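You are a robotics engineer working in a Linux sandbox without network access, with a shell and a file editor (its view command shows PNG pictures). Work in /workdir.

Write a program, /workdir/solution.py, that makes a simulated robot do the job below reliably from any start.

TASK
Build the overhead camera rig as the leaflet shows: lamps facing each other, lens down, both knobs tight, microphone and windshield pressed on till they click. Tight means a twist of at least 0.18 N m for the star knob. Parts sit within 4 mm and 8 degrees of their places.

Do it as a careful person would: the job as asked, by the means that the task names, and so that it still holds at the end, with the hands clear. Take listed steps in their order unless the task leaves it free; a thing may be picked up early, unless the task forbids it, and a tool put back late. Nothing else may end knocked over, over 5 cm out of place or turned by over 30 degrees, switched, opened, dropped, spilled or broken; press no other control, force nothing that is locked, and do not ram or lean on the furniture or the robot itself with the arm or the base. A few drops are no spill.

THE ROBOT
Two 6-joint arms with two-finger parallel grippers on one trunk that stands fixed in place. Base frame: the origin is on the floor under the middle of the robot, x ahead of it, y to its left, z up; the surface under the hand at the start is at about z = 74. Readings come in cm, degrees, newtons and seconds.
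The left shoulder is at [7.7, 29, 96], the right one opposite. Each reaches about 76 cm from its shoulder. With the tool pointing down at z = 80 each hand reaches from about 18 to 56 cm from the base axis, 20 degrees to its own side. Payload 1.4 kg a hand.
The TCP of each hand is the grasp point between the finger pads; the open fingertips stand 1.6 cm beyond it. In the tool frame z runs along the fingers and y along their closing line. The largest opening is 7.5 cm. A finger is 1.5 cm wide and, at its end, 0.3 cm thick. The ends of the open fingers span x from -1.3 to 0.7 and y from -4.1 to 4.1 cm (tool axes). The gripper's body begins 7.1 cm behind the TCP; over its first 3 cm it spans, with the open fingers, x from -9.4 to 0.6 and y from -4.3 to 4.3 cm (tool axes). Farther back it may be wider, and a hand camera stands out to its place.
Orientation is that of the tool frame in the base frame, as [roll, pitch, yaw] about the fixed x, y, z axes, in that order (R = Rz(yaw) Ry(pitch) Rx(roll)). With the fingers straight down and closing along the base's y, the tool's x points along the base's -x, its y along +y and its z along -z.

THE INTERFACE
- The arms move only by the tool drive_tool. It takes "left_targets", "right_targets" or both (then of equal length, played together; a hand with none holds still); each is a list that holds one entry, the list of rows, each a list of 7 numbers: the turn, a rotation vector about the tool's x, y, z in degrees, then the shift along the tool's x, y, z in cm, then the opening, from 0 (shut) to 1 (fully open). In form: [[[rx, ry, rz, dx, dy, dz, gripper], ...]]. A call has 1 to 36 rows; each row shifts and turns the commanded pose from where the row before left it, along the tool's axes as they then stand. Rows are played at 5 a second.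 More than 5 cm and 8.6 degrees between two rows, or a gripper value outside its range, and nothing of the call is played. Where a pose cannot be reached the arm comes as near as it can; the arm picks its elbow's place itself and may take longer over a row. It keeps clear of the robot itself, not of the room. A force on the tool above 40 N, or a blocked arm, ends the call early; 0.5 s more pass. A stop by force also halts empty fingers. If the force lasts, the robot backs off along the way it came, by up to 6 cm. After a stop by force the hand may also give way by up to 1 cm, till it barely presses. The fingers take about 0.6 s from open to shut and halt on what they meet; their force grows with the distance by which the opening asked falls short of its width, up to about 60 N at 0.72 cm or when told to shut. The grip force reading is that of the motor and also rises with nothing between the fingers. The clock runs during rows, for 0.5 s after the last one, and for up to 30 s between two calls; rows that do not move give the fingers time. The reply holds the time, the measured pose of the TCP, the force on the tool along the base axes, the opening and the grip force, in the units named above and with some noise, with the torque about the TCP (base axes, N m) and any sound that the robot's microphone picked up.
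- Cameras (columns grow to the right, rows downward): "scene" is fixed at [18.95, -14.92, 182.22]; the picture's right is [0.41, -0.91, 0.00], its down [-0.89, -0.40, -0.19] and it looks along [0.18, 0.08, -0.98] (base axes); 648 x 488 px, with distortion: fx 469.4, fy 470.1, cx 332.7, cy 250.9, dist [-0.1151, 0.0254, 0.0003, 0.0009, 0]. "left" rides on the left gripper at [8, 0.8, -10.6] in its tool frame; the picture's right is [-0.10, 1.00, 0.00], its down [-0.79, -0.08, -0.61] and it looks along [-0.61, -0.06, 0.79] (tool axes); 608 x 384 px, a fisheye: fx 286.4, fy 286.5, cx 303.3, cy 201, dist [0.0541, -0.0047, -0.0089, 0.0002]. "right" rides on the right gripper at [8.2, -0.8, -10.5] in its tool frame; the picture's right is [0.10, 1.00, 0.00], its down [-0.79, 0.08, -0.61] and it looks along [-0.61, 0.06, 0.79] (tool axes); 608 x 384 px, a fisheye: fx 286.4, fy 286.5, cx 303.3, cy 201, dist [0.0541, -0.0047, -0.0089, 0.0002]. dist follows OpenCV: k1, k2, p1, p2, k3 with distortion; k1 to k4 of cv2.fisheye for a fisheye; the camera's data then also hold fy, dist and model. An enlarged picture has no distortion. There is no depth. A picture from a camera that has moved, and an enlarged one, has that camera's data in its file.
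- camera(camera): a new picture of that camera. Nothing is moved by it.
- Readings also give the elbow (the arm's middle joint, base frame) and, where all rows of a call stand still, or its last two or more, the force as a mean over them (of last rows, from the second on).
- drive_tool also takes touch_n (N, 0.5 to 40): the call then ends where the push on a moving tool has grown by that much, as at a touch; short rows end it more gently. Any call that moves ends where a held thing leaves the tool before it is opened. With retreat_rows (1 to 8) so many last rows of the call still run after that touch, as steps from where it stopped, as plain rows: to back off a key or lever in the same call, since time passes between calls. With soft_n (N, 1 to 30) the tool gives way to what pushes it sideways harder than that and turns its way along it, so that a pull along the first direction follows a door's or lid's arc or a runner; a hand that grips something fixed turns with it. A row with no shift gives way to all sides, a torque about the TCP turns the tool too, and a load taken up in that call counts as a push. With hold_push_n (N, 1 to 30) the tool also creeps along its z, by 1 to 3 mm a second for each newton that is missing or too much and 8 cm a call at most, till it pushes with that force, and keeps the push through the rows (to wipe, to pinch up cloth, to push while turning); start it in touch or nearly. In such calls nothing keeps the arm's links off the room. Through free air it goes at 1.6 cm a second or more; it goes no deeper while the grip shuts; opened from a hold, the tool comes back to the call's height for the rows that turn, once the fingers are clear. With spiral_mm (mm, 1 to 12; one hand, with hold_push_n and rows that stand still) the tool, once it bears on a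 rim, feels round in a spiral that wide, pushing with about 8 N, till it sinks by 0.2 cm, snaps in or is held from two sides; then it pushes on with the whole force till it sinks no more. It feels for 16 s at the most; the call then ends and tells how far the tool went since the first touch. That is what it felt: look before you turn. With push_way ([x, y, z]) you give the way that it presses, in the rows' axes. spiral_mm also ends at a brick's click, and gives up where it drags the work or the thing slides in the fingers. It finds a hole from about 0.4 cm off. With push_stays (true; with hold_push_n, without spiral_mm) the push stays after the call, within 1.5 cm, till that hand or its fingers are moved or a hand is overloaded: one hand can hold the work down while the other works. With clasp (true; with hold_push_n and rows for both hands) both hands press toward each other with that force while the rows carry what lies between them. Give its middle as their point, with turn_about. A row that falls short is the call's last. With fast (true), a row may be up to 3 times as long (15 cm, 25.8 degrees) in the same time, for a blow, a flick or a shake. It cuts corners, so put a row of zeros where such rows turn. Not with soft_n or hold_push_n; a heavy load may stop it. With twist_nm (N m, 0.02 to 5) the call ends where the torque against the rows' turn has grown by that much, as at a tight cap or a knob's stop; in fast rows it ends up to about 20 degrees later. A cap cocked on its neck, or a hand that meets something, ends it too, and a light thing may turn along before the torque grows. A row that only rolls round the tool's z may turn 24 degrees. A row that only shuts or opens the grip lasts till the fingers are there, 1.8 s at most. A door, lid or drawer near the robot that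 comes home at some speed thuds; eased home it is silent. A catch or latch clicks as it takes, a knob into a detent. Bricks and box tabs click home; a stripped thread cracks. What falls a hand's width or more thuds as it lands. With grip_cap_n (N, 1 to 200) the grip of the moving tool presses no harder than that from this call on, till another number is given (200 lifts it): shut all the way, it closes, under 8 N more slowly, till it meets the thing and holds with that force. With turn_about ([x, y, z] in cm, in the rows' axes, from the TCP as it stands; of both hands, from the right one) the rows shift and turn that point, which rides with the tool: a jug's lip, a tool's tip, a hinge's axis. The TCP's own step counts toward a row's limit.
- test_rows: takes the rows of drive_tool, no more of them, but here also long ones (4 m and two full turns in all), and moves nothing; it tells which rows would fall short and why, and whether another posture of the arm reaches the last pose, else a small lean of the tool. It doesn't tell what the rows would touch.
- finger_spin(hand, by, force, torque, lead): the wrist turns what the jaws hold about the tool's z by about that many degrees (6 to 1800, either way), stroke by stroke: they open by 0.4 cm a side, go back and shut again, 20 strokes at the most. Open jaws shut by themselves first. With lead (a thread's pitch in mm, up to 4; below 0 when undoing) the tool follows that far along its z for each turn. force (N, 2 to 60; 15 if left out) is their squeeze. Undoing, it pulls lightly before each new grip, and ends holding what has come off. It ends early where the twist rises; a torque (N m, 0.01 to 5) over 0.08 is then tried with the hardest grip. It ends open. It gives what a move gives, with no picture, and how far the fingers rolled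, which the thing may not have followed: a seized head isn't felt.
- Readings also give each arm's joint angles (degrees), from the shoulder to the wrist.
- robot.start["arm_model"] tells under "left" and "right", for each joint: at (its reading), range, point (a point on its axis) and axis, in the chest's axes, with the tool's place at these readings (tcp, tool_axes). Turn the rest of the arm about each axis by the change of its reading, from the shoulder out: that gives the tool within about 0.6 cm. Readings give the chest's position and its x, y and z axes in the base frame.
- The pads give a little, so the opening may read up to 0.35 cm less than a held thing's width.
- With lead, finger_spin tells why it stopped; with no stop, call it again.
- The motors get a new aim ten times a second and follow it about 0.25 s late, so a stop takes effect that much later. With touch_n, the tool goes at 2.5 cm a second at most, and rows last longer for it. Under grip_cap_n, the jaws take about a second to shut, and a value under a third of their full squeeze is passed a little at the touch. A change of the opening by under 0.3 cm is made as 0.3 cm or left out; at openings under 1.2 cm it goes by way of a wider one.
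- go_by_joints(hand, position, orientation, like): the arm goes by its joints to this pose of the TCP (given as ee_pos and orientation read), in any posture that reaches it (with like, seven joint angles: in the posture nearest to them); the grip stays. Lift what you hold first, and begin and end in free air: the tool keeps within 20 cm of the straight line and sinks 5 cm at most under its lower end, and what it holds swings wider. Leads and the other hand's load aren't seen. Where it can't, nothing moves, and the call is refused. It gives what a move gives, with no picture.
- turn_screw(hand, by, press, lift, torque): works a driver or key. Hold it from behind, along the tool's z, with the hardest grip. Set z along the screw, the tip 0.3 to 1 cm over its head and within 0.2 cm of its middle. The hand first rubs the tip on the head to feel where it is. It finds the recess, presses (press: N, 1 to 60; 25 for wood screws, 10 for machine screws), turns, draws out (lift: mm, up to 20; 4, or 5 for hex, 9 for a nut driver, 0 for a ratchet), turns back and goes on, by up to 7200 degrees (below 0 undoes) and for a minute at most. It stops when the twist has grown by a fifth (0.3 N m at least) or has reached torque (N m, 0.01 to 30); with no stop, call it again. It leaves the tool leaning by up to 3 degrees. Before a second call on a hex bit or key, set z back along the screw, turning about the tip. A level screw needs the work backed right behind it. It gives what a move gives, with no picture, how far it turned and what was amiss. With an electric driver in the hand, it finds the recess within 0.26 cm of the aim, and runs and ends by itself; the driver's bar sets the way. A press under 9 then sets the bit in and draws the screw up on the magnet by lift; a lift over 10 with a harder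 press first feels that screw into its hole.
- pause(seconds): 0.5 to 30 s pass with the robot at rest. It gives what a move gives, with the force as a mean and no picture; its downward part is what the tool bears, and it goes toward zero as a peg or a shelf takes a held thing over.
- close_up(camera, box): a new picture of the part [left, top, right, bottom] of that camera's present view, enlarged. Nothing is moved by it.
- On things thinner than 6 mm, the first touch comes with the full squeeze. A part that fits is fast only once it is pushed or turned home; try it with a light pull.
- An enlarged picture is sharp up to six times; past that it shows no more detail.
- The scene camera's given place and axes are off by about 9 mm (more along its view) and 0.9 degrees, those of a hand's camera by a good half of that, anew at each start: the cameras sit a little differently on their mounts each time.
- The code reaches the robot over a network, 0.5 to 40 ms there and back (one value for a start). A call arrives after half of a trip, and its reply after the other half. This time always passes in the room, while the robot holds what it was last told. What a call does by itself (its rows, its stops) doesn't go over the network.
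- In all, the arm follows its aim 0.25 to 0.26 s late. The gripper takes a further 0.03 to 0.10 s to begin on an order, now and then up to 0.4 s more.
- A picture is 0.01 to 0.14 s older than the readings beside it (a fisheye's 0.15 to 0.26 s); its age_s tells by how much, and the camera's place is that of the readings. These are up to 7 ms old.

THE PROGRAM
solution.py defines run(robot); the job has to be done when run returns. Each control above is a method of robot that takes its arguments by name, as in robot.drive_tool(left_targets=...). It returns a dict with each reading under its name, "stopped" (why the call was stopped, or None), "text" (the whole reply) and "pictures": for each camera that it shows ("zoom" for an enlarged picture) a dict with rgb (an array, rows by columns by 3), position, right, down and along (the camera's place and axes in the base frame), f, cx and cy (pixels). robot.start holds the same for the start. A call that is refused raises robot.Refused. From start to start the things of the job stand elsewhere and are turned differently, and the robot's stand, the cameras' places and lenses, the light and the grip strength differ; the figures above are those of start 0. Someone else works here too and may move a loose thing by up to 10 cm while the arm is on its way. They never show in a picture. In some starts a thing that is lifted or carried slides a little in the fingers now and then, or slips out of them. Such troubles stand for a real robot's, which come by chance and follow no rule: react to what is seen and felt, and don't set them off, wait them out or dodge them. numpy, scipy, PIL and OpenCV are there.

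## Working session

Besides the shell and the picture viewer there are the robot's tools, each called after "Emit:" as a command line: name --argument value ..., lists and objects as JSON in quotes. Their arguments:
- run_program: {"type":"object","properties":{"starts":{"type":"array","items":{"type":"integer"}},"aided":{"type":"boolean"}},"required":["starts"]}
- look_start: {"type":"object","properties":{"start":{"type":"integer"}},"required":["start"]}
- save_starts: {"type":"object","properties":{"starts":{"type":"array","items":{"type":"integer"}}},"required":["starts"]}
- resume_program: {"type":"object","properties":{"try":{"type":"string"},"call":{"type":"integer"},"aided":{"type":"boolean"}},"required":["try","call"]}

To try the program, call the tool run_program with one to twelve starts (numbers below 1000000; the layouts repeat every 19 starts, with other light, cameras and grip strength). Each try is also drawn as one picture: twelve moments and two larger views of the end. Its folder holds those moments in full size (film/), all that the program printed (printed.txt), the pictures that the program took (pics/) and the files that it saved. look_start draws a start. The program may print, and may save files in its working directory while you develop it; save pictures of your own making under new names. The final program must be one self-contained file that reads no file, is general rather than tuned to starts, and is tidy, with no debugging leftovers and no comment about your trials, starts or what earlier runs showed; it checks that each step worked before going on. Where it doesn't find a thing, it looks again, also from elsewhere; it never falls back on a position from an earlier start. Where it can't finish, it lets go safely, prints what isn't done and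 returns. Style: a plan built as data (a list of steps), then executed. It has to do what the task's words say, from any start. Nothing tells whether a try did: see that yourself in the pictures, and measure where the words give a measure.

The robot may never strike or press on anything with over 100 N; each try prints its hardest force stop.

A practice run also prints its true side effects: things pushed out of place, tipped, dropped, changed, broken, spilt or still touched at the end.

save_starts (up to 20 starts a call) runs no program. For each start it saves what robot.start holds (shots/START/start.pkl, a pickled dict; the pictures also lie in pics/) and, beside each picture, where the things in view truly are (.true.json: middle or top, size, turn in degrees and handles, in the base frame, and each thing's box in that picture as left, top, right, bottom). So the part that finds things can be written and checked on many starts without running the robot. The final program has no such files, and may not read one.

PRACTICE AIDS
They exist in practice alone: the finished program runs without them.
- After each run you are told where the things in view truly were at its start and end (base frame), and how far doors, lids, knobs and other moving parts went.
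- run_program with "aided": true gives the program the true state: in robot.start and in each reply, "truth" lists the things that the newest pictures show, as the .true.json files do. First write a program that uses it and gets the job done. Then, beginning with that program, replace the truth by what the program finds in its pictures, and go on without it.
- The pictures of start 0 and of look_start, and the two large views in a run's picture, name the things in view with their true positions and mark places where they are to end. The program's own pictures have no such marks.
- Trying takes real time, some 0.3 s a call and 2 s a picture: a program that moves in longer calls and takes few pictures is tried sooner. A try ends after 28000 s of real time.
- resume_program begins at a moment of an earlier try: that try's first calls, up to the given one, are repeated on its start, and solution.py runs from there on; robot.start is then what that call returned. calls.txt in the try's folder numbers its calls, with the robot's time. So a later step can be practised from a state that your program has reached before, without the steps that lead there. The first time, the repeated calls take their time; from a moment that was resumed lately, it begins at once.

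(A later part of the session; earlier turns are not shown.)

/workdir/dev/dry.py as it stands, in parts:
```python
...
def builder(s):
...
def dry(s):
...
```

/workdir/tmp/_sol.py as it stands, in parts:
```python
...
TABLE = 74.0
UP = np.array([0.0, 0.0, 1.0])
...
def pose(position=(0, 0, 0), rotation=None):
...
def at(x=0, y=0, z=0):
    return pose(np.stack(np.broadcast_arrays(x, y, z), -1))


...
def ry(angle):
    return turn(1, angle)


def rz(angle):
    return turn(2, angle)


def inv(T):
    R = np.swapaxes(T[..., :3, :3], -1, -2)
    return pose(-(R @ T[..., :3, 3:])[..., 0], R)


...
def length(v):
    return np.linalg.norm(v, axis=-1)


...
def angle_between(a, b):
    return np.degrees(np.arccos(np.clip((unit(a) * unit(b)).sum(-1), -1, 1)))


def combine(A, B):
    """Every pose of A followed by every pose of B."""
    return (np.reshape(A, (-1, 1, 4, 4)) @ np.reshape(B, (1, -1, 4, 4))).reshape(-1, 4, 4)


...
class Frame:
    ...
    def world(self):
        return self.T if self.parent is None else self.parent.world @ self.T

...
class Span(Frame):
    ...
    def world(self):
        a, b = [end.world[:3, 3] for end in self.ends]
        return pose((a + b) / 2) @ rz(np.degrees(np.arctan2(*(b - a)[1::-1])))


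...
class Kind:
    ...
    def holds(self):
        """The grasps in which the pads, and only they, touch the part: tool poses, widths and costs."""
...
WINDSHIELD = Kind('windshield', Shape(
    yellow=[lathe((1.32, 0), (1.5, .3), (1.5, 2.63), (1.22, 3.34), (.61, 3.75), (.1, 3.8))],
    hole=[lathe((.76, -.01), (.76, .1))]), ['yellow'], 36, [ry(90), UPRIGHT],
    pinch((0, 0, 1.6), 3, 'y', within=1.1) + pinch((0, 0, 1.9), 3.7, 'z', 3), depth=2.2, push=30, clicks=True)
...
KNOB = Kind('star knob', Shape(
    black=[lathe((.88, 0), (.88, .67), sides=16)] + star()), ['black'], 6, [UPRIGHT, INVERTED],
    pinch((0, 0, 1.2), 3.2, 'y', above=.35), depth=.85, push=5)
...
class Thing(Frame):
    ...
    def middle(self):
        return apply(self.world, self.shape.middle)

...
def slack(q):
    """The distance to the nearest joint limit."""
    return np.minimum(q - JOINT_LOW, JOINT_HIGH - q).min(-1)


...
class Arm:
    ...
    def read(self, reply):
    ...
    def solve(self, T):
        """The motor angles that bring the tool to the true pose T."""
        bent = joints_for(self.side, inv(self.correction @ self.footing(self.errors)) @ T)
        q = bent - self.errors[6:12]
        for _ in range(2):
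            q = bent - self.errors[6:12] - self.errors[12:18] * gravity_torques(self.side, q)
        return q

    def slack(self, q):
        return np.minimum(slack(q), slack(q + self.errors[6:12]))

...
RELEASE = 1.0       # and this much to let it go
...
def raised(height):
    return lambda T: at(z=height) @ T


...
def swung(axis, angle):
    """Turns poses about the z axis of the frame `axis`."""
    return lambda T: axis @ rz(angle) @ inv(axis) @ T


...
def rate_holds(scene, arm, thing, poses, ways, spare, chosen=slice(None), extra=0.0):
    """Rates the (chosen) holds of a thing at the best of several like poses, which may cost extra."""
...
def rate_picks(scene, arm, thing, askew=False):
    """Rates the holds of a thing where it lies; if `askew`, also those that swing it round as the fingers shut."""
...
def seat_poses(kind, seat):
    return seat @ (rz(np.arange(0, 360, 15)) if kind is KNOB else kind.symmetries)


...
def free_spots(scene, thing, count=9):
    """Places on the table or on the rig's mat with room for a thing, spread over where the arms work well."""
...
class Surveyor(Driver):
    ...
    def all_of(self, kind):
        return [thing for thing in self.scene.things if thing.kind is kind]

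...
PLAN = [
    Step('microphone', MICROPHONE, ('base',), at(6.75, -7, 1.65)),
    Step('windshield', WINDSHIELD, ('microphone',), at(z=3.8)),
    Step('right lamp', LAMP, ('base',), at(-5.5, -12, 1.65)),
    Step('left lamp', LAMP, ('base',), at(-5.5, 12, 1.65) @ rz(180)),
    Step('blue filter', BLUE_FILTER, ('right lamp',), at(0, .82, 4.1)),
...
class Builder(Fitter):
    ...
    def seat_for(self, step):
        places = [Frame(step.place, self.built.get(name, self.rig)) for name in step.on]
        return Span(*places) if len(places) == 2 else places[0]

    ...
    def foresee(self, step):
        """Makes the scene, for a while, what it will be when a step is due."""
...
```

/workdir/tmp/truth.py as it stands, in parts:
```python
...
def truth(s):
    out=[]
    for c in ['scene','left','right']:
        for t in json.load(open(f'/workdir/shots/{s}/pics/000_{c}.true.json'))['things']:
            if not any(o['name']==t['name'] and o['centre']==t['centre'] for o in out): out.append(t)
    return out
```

View /workdir/tmp/a.png

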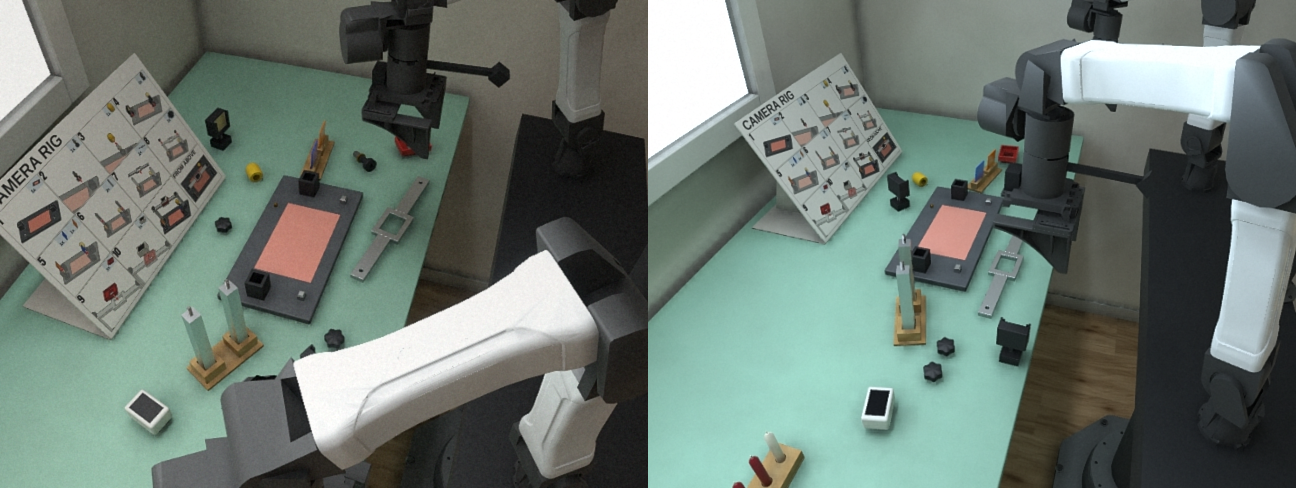

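```bash
cd /workdir && export OMP_NUM_THREADS=1 && cat > tmp/a.py <<'E'
import sys; sys.argv=sys.argv[:1]
exec(open('/workdir/dev/dry.py').read())
b=builder(18); t=min(b.all_of(KNOB),key=lambda t:length(t.middle[:2]-(48,25)))
G=KNOB.holds[0]; tilt=np.degrees(np.arctan2(G[:,0,2],-G[:,2,2])).round()
show=lambda c:sorted(set(tilt[np.isfinite(c)].astype(int).tolist()))
with b.foresee(PLAN[10]):
    seat=b.seat_for(PLAN[10]).world
    for a in b.arms:
        print(a.name,'pick',show(rate_picks(b.scene,a,t).cost))
        for sw in ((),(30,60),(40,80),(45,90)):
            print('  seat',sw,show(rate_holds(b.scene,a,t,seat_poses(KNOB,seat),[raised(1.6)]+[swung(seat,-x) for x in sw],RELEASE).cost))
    for spot in free_spots(b.scene,t):
        t.T=pose(spot); print('  spot',spot,[max(map(abs,show(rate_picks(b.scene,a,t,True).cost)),default=None) for a in b.arms])
b=builder(18); t=b.all_of(WINDSHIELD)[0]; a=b.arms[1]
print(t.world.round(2))
# how near can the hand get, at which lean
for lean in (30,40,45,50,55,60,70):
  for yaw in (0,):
    xs=np.arange(60,78,.5); T=at(xs,-29,75.9)@rz(yaw)@ry(180-lean); q=a.solve(T); ok=a.slack(q)>2
    balls=a.balls(q[ok],4.8); print(lean,xs[ok].max(initial=0), (balls[...,2]-balls[...,3]).min()-TABLE if ok.any() else None)
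E
python tmp/a.py
```

```text
left pick [-35, -30, -25, -20, -15, -10, -5, 0, 5, 10, 15, 20, 25, 30, 35, 40, 45]
  seat () [-65, -60, -55, -50, -45, 40, 45, 50, 55, 60, 65, 70, 75, 80, 85, 90, 95]
  seat (30, 60) [40, 45, 50, 55, 60, 65, 70, 75, 80, 85, 90, 95]
  seat (40, 80) [50, 55, 60, 65, 70, 75, 80, 85]
  seat (45, 90) [50, 55, 60, 65, 70, 75, 80, 85]
right pick []
  seat () [40, 45, 50, 55, 60, 65, 70, 75, 80, 85, 90]
  seat (30, 60) [45, 50, 55, 60, 65, 70, 75, 80, 85]
  seat (40, 80) [60, 65, 70, 75, 80, 85]
  seat (45, 90) [70, 75]
  spot [ 36. -48.  74.] [None, 45]
  spot [ 36. -12.  74.] [45, 45]
  spot [36. 12. 74.] [45, 45]
  spot [ 40. -38.  74.] [None, 45]
  spot [40. 22. 74.] [45, 45]
  spot [30. -4. 74.] [45, 45]
  spot [ 38. -22.  74.] [45, 45]
  spot [40. 32. 74.] [45, None]
  spot [28.  6. 74.] [45, 45]
[[  0.     0.56   0.83  68.93]
 [ -0.     0.83  -0.56 -27.74]
 [ -1.     0.     0.    75.49]
 [  0.     0.     0.     1.  ]]
30 67.5 0.2691933210888493
40 71.0 0.34990106321210135
45 73.0 0.40641438230137794
50 74.5 -0.03297243982075315
55 76.0 -1.3191860573830638
60 77.5 -2.601448263186086
70 77.5 -5.115188075068474
```

```bash
cd /workdir && export OMP_NUM_THREADS=1 && cat > tmp/a.py <<'E'
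import sys; sys.argv=sys.argv[:1]
exec(open('/workdir/dev/dry.py').read())
b=builder(18); t=b.all_of(WINDSHIELD)[0]; a=b.arms[1]; G=WINDSHIELD.holds[0]
m=pose(t.middle)
for flip in (0,180):
  for ang in (0,10,20,30,35):
    T=combine(m@rz(ang+flip)@inv(m)@t.world@WINDSHIELD.symmetries,G)
    ok=(np.abs(90-angle_between(T[:,:3,1],UP))<16); T=T[ok]; q=a.solve(T); sl=a.slack(q)
    balls=a.balls(q,4.8); low=(balls[...,2]-balls[...,3]).min(1)-TABLE
    i=np.argmax(np.where(low>.08,sl,-99)); print(flip,ang,round(sl[i],1),q[i].round(),'lean',angle_between(T[i,:3,2],-UP).round(),T[i,:3,3],round(low[i],2))
print([ (x['name'],x['centre'],x['yaw']) for x in truth(18) if x['name'] in('windshield',)])
E
python tmp/a.py
```

```text
0 0 12.7 [  6.  78.  35.  29. 117.  31.] lean 45.0 [ 70.02 -28.48  75.94] 0.45
0 10 24.9 [  5.  72.  47.  18. 110.  21.] lean 45.0 [ 69.97 -28.56  75.94] 0.45
0 20 31.1 [  4.  69.  53.  12. 102.  13.] lean 45.0 [ 69.94 -28.66  75.94] 0.45
0 30 33.9 [ 2. 68. 56.  9. 94.  4.] lean 45.0 [ 69.92 -28.76  75.94] 0.45
0 35 34.2 [ 1. 68. 56.  9. 90.  0.] lean 45.0 [ 69.92 -28.81  75.94] 0.45
180 0 6.7 [  6.  81.  29.  31. 117.  31.] lean 45.0 [ 70.51 -28.81  75.94] 0.45
180 10 20.8 [  5.  74.  43.  20. 110.  21.] lean 45.0 [ 70.51 -28.8   75.94] 0.45
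180 20 27.2 [  3.  71.  49.  14. 102.  12.] lean 45.0 [ 70.51 -28.8   75.94] 0.45
180 30 30.1 [ 2. 70. 52. 11. 94.  4.] lean 45.0 [ 70.51 -28.8   75.94] 0.45
180 35 30.5 [ 1. 70. 52. 11. 90.  0.] lean 45.0 [ 70.51 -28.8   75.94] 0.45
[('windshield', [70.5, -28.8, 75.5], -34.0)]
```

```bash
cd /workdir && ls dev dev/src && wc -l dev/src/* && cat dev/src/a_geom.py dev/src/b_parts.py
```

```text
dev:
all0.py
base0.py
build.py
dry.py
ed.py
exp1.py
exp2.py
lg
lib.py
mont.py
replay.py
resume.txt
shapefit.py
shapes0.py
sn.py
src
stock.py
vis0.py

dev/src:
a_geom.py
b_parts.py
c_arm.py
d_lens.py
e_find.py
f_plan.py
g_robot.py
h_eyes.py
i_hands.py
j_plan.py
y_exp.py
z_debug.py
   244 dev/src/a_geom.py
   170 dev/src/b_parts.py
   236 dev/src/c_arm.py
   242 dev/src/d_lens.py
   155 dev/src/e_find.py
   321 dev/src/f_plan.py
   120 dev/src/g_robot.py
   221 dev/src/h_eyes.py
   232 dev/src/i_hands.py
   178 dev/src/j_plan.py
     9 dev/src/y_exp.py
    97 dev/src/z_debug.py
  2225 total
"""Builds the overhead camera rig of the leaflet with two arms.

The hands' cameras survey the table and calibrate the arms against the rig's base. For each step
of PLAN the part is found, a grasp is chosen that suits both its present and its final place (by
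way of the table if none does), and the part is lined up by sight, seated by feel and inspected.
Lengths are in cm, angles in degrees, forces in N. A pose is a 4 x 4 matrix.
"""
from contextlib import contextmanager, nullcontext, suppress
from copy import copy
from dataclasses import dataclass
from functools import cached_property

import cv2
import numpy as np
from scipy import linalg, ndimage
from scipy.sparse.csgraph import dijkstra
from scipy.spatial import ConvexHull
from scipy.spatial.transform import Rotation

TABLE = 74.0
UP = np.array([0.0, 0.0, 1.0])


class Mishap(Exception):
    """Something did not go as planned; the step is tried again."""


# ---------------------------------------------------------------------------------- geometry

def pose(position=(0, 0, 0), rotation=None):
    position = np.asarray(position, float)
    T = np.tile(np.eye(4), position.shape[:-1] + (1, 1))
    T[..., :3, 3] = position
    if rotation is not None:
        T[..., :3, :3] = rotation
    return T


def at(x=0, y=0, z=0):
    return pose(np.stack(np.broadcast_arrays(x, y, z), -1))


def turn(axis, angle):
    angle = np.radians(angle)
    T = np.tile(np.eye(4), np.shape(angle) + (1, 1))
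    i, j = (axis + 1) % 3, (axis + 2) % 3
    T[..., i, i] = T[..., j, j] = np.cos(angle)
    T[..., j, i] = np.sin(angle)
    T[..., i, j] = -np.sin(angle)
    return T


def rx(angle):
    return turn(0, angle)


def ry(angle):
    return turn(1, angle)


def rz(angle):
    return turn(2, angle)


def inv(T):
    R = np.swapaxes(T[..., :3, :3], -1, -2)
    return pose(-(R @ T[..., :3, 3:])[..., 0], R)


def apply(T, points):
    """Points given in the frame T (or in each of many frames), in T's parent frame."""
    points = np.asarray(points, float)
    shift = T[..., :3, 3] if points.ndim == 1 else T[..., None, :3, 3]
    return points @ np.swapaxes(T[..., :3, :3], -1, -2) + shift


def delta(A, B):
    """The shift and the rotation vector that lead from A to B, in A's axes."""
    D = inv(A) @ B
    return np.concatenate([D[..., :3, 3], Rotation.from_matrix(D[..., :3, :3]).as_rotvec(degrees=True)], -1)


def motion(d):
    """The pose that a shift and a rotation vector lead to."""
    d = np.array(d, float)
    return pose(d[..., :3], Rotation.from_rotvec(d[..., 3:], degrees=True).as_matrix())


def length(v):
    return np.linalg.norm(v, axis=-1)


def unit(v):
    return v / (length(v)[..., None] + 1e-12)


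def angle_between(a, b):
    return np.degrees(np.arccos(np.clip((unit(a) * unit(b)).sum(-1), -1, 1)))


def combine(A, B):
    """Every pose of A followed by every pose of B."""
    return (np.reshape(A, (-1, 1, 4, 4)) @ np.reshape(B, (1, -1, 4, 4))).reshape(-1, 4, 4)


def grid(*axes):
    return np.stack(np.meshgrid(*axes, indexing='ij'), -1).astype(float)


# ------------------------------------------------------------------------------------ shapes

COLOURS = {
    'table': (135, 175, 148), 'plate': (78, 78, 80), 'black': (38, 38, 38), 'pink': (225, 150, 135),
    'red': (160, 45, 42), 'yellow': (185, 150, 25), 'white': (205, 203, 195), 'wood': (175, 135, 80),
    'brass': (170, 135, 45), 'grey': (105, 103, 105), 'blue': (45, 85, 175), 'orange': (205, 115, 35),
    'led': (130, 120, 70), 'screen': None, 'steel': None, 'hole': None}
MATERIALS = list(COLOURS)


def box(x, y, z, rounding=0):
    """The corners of a box; x and y are either widths or ranges."""
    x, y = [(-a / 2, a / 2) if np.isscalar(a) else a for a in (x, y)]
    corners = grid(x, y, z).reshape(-1, 3)
    if not rounding:
        return corners
    outward = np.sign(corners - corners.mean(0))[:, None]
    octant = unit(np.array([[1, 0, 0], [0, 1, 0], [0, 0, 1], [7, 4, 0], [4, 7, 0], [7, 0, 4],
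                            [4, 0, 7], [0, 7, 4], [0, 4, 7], [1, 1, 1]]))
    return (corners[:, None] + rounding * outward * (octant - 1)).reshape(-1, 3)


def lathe(*profile, sides=24):
    """A solid of revolution about z, from pairs of radius and height."""
    return apply(rz((np.arange(sides) + .5) * 360 / sides), [[r, 0, z] for r, z in profile]).reshape(-1, 3)


def walls(outer, inner, z):
    (X, Y), (x, y) = np.divide(outer, 2), np.divide(inner, 2)
    return [box((-X, -x), (-Y, Y), z), box((x, X), (-Y, Y), z), box((-X, X), (y, Y), z), box((-X, X), (-Y, -y), z)]


def twice(solids, x=0, y=0):
    """The solids moved by x and y, and their mirror images (across x, unless y is given)."""
    mirror = [1, -1, 1] if y else [-1, 1, 1]
    return [(s + [x, y, 0]) * m for s in solids for m in (1, mirror)]


class Shape:
    """A union of convex solids, given as lists of corner points under the names of their materials."""

    def __init__(self, **solids):
        pieces = [(points, name) for name, group in solids.items() for points in group]
        self.solids = [points for points, _ in pieces]
        self.material = np.array([MATERIALS.index(name) for _, name in pieces])
        self.corners = np.vstack(self.solids)
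        edges, normals, planes, offset = [], [], [], 0
        for points in self.solids:
            hull = ConvexHull(points)
            faces = hull.equations
            planes.append(faces[np.unique(faces.round(4) + 0.0, axis=0, return_index=True)[1]])
            for i, neighbours in enumerate(hull.neighbors):
                for k, j in enumerate(neighbours):
                    if j > i and faces[i, :3] @ faces[j, :3] < .9999:
                        edges.append(np.delete(hull.simplices[i], k) + offset)
                        normals.append(faces[[i, j], :3])
            offset += len(points)
        self.edges, self.normals, self.planes = np.array(edges), np.array(normals), np.vstack(planes)
        self.crease = (self.normals[:, 0] * self.normals[:, 1]).sum(1) < .77
        self.owner = np.repeat(np.arange(len(planes)), [len(p) for p in planes])
        self.first = np.searchsorted(self.owner, np.arange(len(planes)))
        self.low, self.high = self.corners.min(0), self.corners.max(0)
        self.middle = (self.low + self.high) / 2
        self.radius = length(self.corners - self.middle).max()
        self.bounds = box(*zip(self.low, self.high))
        self.blocks = []
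        for points in self.solids:
            middle, half = (points.max(0) + points.min(0)) / 2, np.ptp(points, axis=0) / 2
            reach = length((points - middle)[:, :2]).max()
            self.blocks.append((middle, half, reach if np.pi * reach ** 2 < 4 * half[0] * half[1] else 0))

    def cast(self, origin, rays):
        """Distance, face normal and material where each ray first meets the shape."""
        slope = rays @ self.planes[:, :3].T
        t = -(self.planes[:, :3] @ origin + self.planes[:, 3]) / np.where(slope == 0, 1e-12, slope)
        entering = np.where(slope < 0, t, -1e9)
        near = np.maximum.reduceat(entering, self.first, axis=1)
        far = np.minimum.reduceat(np.where(slope >= 0, t, 1e9), self.first, axis=1)
        near = np.where((near < far) & (near > 0), near, np.inf)
        solid = near.argmin(1)
        face = np.where(self.owner == solid[:, None], entering, -np.inf).argmax(1)
        return near.min(1), self.planes[face, :3], self.material[solid]

    def outside(self, points):
        """How far the points lie outside the nearest solid's faces; negative within."""
        heights = points @ self.planes[:, :3].T + self.planes[:, 3]
        return np.maximum.reduceat(heights, self.first, axis=-1).min(-1)

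    def distance(self, points):
        """The points' signed distance from the boxes and cylinders that enclose the solids."""
        nearest = np.inf
        for middle, half, radius in self.blocks:
            d = np.abs(points - middle) - half
            if radius:
                d = np.stack([length((points - middle)[..., :2]) - radius, d[..., 2]], -1)
            nearest = np.minimum(nearest, length(np.maximum(d, 0)) + np.minimum(d.max(-1), 0))
        return nearest

    def outline(self):
        """Small balls (x, y, z, radius) along the edges of the shape's bounding box."""
        axes = [np.linspace(a, b, int((b - a) / 1.5) + 2) for a, b in zip(self.low + .1, self.high - .1)]
        points = grid(*axes).reshape(-1, 3)
        on_edge = (np.abs(points - self.middle) > self.high - self.middle - .11).sum(1) > 1
        return np.c_[points[on_edge], np.full(on_edge.sum(), .1)]


class Frame:
    """A pose relative to a parent frame (or to the robot's base), with or without a shape."""

    def __init__(self, T, parent=None, shape=None):
        self.T, self.parent, self.shape = T, parent, shape

    @property
    def world(self):
        return self.T if self.parent is None else self.parent.world @ self.T

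    def rides_on(self, frame):
        return self is frame or (self.parent is not None and self.parent.rides_on(frame))

    def attach(self, parent):
        self.T = self.world if parent is None else inv(parent.world) @ self.world
        self.parent = parent


class Span(Frame):
    """A level frame midway between two others, with its x from the first to the second."""

    def __init__(self, first, second):
        super().__init__(np.eye(4))
        self.ends = first, second

    @property
    def world(self):
        a, b = [end.world[:3, 3] for end in self.ends]
        return pose((a + b) / 2) @ rz(np.degrees(np.arctan2(*(b - a)[1::-1])))


# ------------------------------------------------------------------------------------- parts

def pinch(spot, width, closing, cost=0.0, above=-9.0, within=9.0):
    """Grasps of a spot from all around one closing line ('x', '-x', 'y', '-y' or 'z' of the part).

    The fingertips stay `above` a height, and `within` a distance past the spot sideways, where a
    table may be. Gives each tool pose with its width and cost."""
    line = {'x': rz(90), '-x': rz(-90), 'y': rz(0), '-y': rz(180), 'z': rx(90)}[closing]
    grasps = []
    for tilt in (180,) if closing == 'z' else range(0, 360, 5):
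        T = ry(tilt) @ at(z=-.4)
        tips = apply(T, [[.6, 0, 1.6], [-.75, 0, 1.6]])
        way = np.sign(T[0, 2].round(3))
        back = max(0, (way * tips[:, 0]).max() - within)
        up = max(0, above - spot[2] - tips[:, 2].min())
        grasps.append((pose(spot) @ line @ at(-way * back, 0, up) @ T, width, cost))
    return grasps


@dataclass(eq=False)
class Kind:
    """A sort of thing. Its frame has z up as it is built in, and its origin in the middle of its foot."""
    name: str
    shape: Shape
    colours: list        # the colour classes by which it is found
    folds: int           # its symmetry about z
    rests: list          # the ways it can lie on the table, the usual one first
    grasps: list = ()
    squeeze: float = 60
    depth: float = 0     # how far it sinks from first meeting its seat
    push: float = 8
    clicks: bool = False
    mouths: tuple = (0,)    # where along its x it meets its seat
    corner: tuple = ()      # for a close fit with no lead-in: a corner of the face that enters first

    def __post_init__(self):
        self.symmetries = rz(np.arange(self.folds) * 360 / self.folds)
        self.round = self.folds > 6
        self.rests = [at(*-apply(R, self.shape.middle)[:2], -apply(R, self.shape.corners)[:, 2].min()) @ R
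                      for R in self.rests]

    def period(self, rest):
        """The least turn on the table after which it looks the same."""
        return 360 / self.folds if abs(rest[2, 2]) > .99 else 360

    @cached_property
    def holds(self):
        """The grasps in which the pads, and only they, touch the part: tool poses, widths and costs."""
        pad = grid(np.arange(.6, -8, -.2), [1], np.arange(1.6, -6, -.2)).reshape(-1, 3)
        pad = pad[pad[:, 0] > np.interp(pad[:, 2], [-5.6, -4.3, -1.6, 1.6], [-9.4, -6.3, -3.2, -.75])]
        palm = np.array(PALM_BALLS)
        holds = []
        for T, width, cost in self.grasps:
            gaps = np.array([self.shape.outside(apply(T, pad * [1, side * width / 2, 1])) for side in (1, -1)])
            patch = pad[(gaps.max(0) < .12) & (pad[:, 2] > -2)]
            if len(patch) > 5 and gaps.min() > -.07 and (self.shape.distance(apply(T, palm[:, :3])) > palm[:, 3]).all():
                holds.append((T, width, cost + .5 / length(patch.std(0))))
        return tuple(map(np.array, zip(*holds)))


def star():
    """The knob's six lobes, as three crossed slabs."""
    lobe = [apply(rz(a), [r, 0, z]) for r, a in [(1.6, 0), (1.53, 9), (1.53, -9), (1.29, 28), (1.29, -28)]
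            for z in (.67, 1.75)]
    return [apply(rz([a, a + 180]), lobe).reshape(-1, 3) for a in (30, 90, 150)]


UPRIGHT, INVERTED = rz(0), rx(180)

BASE = Kind('base', Shape(
    plate=[box(17, 32, (0, 1.65), .2)],
    pink=[box((-5.86, 4.72), 17.04, (1, 1.66))],
    black=twice(walls((3.16, 3.16), (2.08, 2.08), (1.65, 5.4)), 1.94, 13),
    steel=twice([lathe((.85, 1.65), (.85, 2.55), (.58, 3), sides=4)], -5.5, 12),
    brass=[lathe((.35, 1.65), (.35, 2), (.22, 2.4), sides=16) + [6.75, -7, 0]]), ['pink'], 1, [UPRIGHT])

POST_BLOCK = Kind('post block', Shape(
    wood=[box(11.6, 5.6, (0, .56))] + twice(walls((4, 4), (2.36, 2.36), (.56, 2.76)), 3.3)), ['wood'], 2, [UPRIGHT])

FILTER_BLOCK = Kind('filter block', Shape(
    wood=[box(12.4, 4.4, (0, .56))] + twice(walls((5.6, 1.76), (4.45, .45), (.56, 2.18)), 3.3)), ['wood', 'blue'], 2, [UPRIGHT])

MICROPHONE = Kind('microphone', Shape(
    black=[lathe((1.4, 0), (1.4, 1)), lathe((1, 1), (.7, 1.3)), lathe((.7, 1), (.7, 3.4))],
    brass=[lathe((1.03, 3.4), (1.03, 3.8))],
    grey=[lathe((.7, 3.8), (.7, 5.7), (.48, 6))]), ['black', 'pale', 'wood'], 36, [ry(97), UPRIGHT],
    pinch((0, 0, 4.9), 1.4, 'y', above=3.95, within=.55) + pinch((0, 0, 2.3), 1.4, 'y', within=.8)
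    + pinch((0, 0, .6), 2.8, 'y', above=.2, within=1.1) + pinch((0, 0, 3.6), 2.06, 'y', 1, within=.7),
    depth=.75, push=30, clicks=True)

WINDSHIELD = Kind('windshield', Shape(
    yellow=[lathe((1.32, 0), (1.5, .3), (1.5, 2.63), (1.22, 3.34), (.61, 3.75), (.1, 3.8))],
    hole=[lathe((.76, -.01), (.76, .1))]), ['yellow'], 36, [ry(90), UPRIGHT],
    pinch((0, 0, 1.6), 3, 'y', within=1.1) + pinch((0, 0, 1.9), 3.7, 'z', 3), depth=2.2, push=30, clicks=True)

LAMP = Kind('lamp', Shape(
    black=[box(3.4, 3.4, (0, 1.9), .06), box(5, (-1.3, .6), (3.8, 8), .15), box(5, (.6, 1.35), (3.7, 4.1))]
    + twice([box((2.17, 2.5), (.6, 1.35), (4.1, 7.9)), box((1.78, 2.17), (1.04, 1.35), (4.1, 7.62))]),
    steel=[lathe((.5, 1.9), (.5, 3.8), sides=12)],
    led=[box(4.3, (.5, .62), (4.2, 7.7))]), ['black', 'wood'], 1, [UPRIGHT, rx(84), rx(-87), ry(96), ry(-96), INVERTED],
    [g for sign in ('', '-') for g in pinch((0, -.1, 6.3), 5, sign + 'x', within=1)
     + pinch((0, -.35, 7.4), 1.9, sign + 'y', .7, above=6.8) + pinch((0, 0, 1), 3.4, sign + 'y', 1, above=.3)
     + pinch((0, 0, 1), 3.4, sign + 'x', 1, above=.3)], depth=1.35, push=12)

BLUE_FILTER, ORANGE_FILTER = [Kind(
    colour + ' filter', Shape(**{colour: [box(4.2, .3, (0, 5.8))]}), [like], 2, [rx(90), rx(-90)],
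    pinch((0, 0, 5), .3, 'y', above=4.25) + pinch((0, 0, 5), 4.2, 'x', 4, above=4.25),
    squeeze=25, depth=3.9, push=9) for colour, like in (('blue', 'blue'), ('orange', 'wood'))]

POST = Kind('post', Shape(
    steel=[np.vstack([box(2, 2, (.45, 15)), box(1.3, 1.3, (0, 0))]),
           lathe((.3, 15), (.3, 16.6), (.18, 16.8), sides=12)]), ['pale'], 4, [ry(90)],
    [g for z in (7.5, 10, 12, 13.8) for g in pinch((0, 0, z), 2, 'y', .05 * z, within=.8)], depth=3.75, push=10)

BAR = Kind('cross bar', Shape(
    steel=walls((7.05, 5.5), (4.8, 3.6), (0, 1)) + twice([box((3.5, 14.6), 2.55, (0, 1))]),
    hole=twice([lathe((.38, .9), (.38, 1.005), sides=16)], 13)), ['pale'], 2, [UPRIGHT],
    [g for x in (0, 2, -2) for g in pinch((x, 0, .5), 5.5, 'y', .6 * abs(x), above=.15)]
    + [g for x in (5.5, -5.5) for g in pinch((x, 0, .5), 2.55, 'y', 5, above=.15)]
    + [g for y in (2, -2) for g in pinch((0, y, .5), 7.05, 'x', 4, above=.15)], depth=1.8, mouths=(-13, 13))

KNOB = Kind('star knob', Shape(
    black=[lathe((.88, 0), (.88, .67), sides=16)] + star()), ['black'], 6, [UPRIGHT, INVERTED],
    pinch((0, 0, 1.2), 3.2, 'y', above=.35), depth=.85, push=5)

CRADLE = Kind('cradle', Shape(
    red=walls((6.7, 4.9), (6, 4.22), (1.4, 2.4)) + walls((6.7, 4.9), (2.74, 2.74), (1, 1.4))
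    + walls((4.6, 3.4), (2.74, 2.74), (0, 1))), ['red'], 2, [UPRIGHT, INVERTED],
    pinch((0, 0, 1.8), 4.9, 'y', above=1.25) + pinch((0, 0, 1.8), 6.7, 'x', 1.5, above=1.25),
    depth=1, push=5, corner=(2.3, 1.7, 0))

CAMERA = Kind('camera', Shape(
    white=[box(5.8, 4, (1, 3.79), .4)], screen=[box(4.4, 3, (3.6, 3.8))],
    black=[lathe((1.2, 0), (1.2, 1))]), ['pale', 'black'], 2, [UPRIGHT, INVERTED, rx(90), rx(-90)],
    pinch((0, 0, 2.8), 4, 'y', above=2.25) + pinch((0, 0, 2.8), 5.8, 'x', .3, above=2.25),
    depth=1, push=5, corner=(2.9, 2, 1))


# What is to be found, the more striking things first, and the blocks in whose slots some of them stand.
INVENTORY = [POST_BLOCK, POST, POST, FILTER_BLOCK, BLUE_FILTER, ORANGE_FILTER, CRADLE, WINDSHIELD, BAR, LAMP, LAMP,
             CAMERA, KNOB, KNOB, MICROPHONE]
BLOCK_OF = {POST: POST_BLOCK, BLUE_FILTER: FILTER_BLOCK, ORANGE_FILTER: FILTER_BLOCK}
SLOTS = at([-3.3, 3.3], 0, .6)


class Thing(Frame):
    """A thing on the table or in the rig. Its stance gives the covariance with which it may lie off its pose."""

    def __init__(self, kind, T, parent=None, stance=None):
        super().__init__(T, parent, kind.shape)
        self.kind, self.stance = kind, stance
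        self.rivals = []    # other poses that a closer look may yet bear out

    @property
    def middle(self):
        return apply(self.world, self.shape.middle)

    @property
    def region(self):
        return self.middle + 1.2 * (apply(self.world, self.shape.bounds) - self.middle)

    def variants(self):
        """Its pose, and other ways in which it could lie on the same spot."""
        spot, radius = at(*self.middle[:2], apply(self.world, self.shape.corners)[:, 2].min()), self.shape.radius
        poses = spot @ rz(np.array([0, -45, 45, -90, 90]) / radius) @ inv(spot) @ self.world
        if radius > 6:
            return list(combine(poses, at([0, -1.5, 1.5, 0, 0], [0, 0, 0, -.8, .8])))
        return [*poses, *[spot @ rz(yaw) @ R for R in self.kind.rests for yaw in np.arange(0, self.kind.period(R), 30)]]
```

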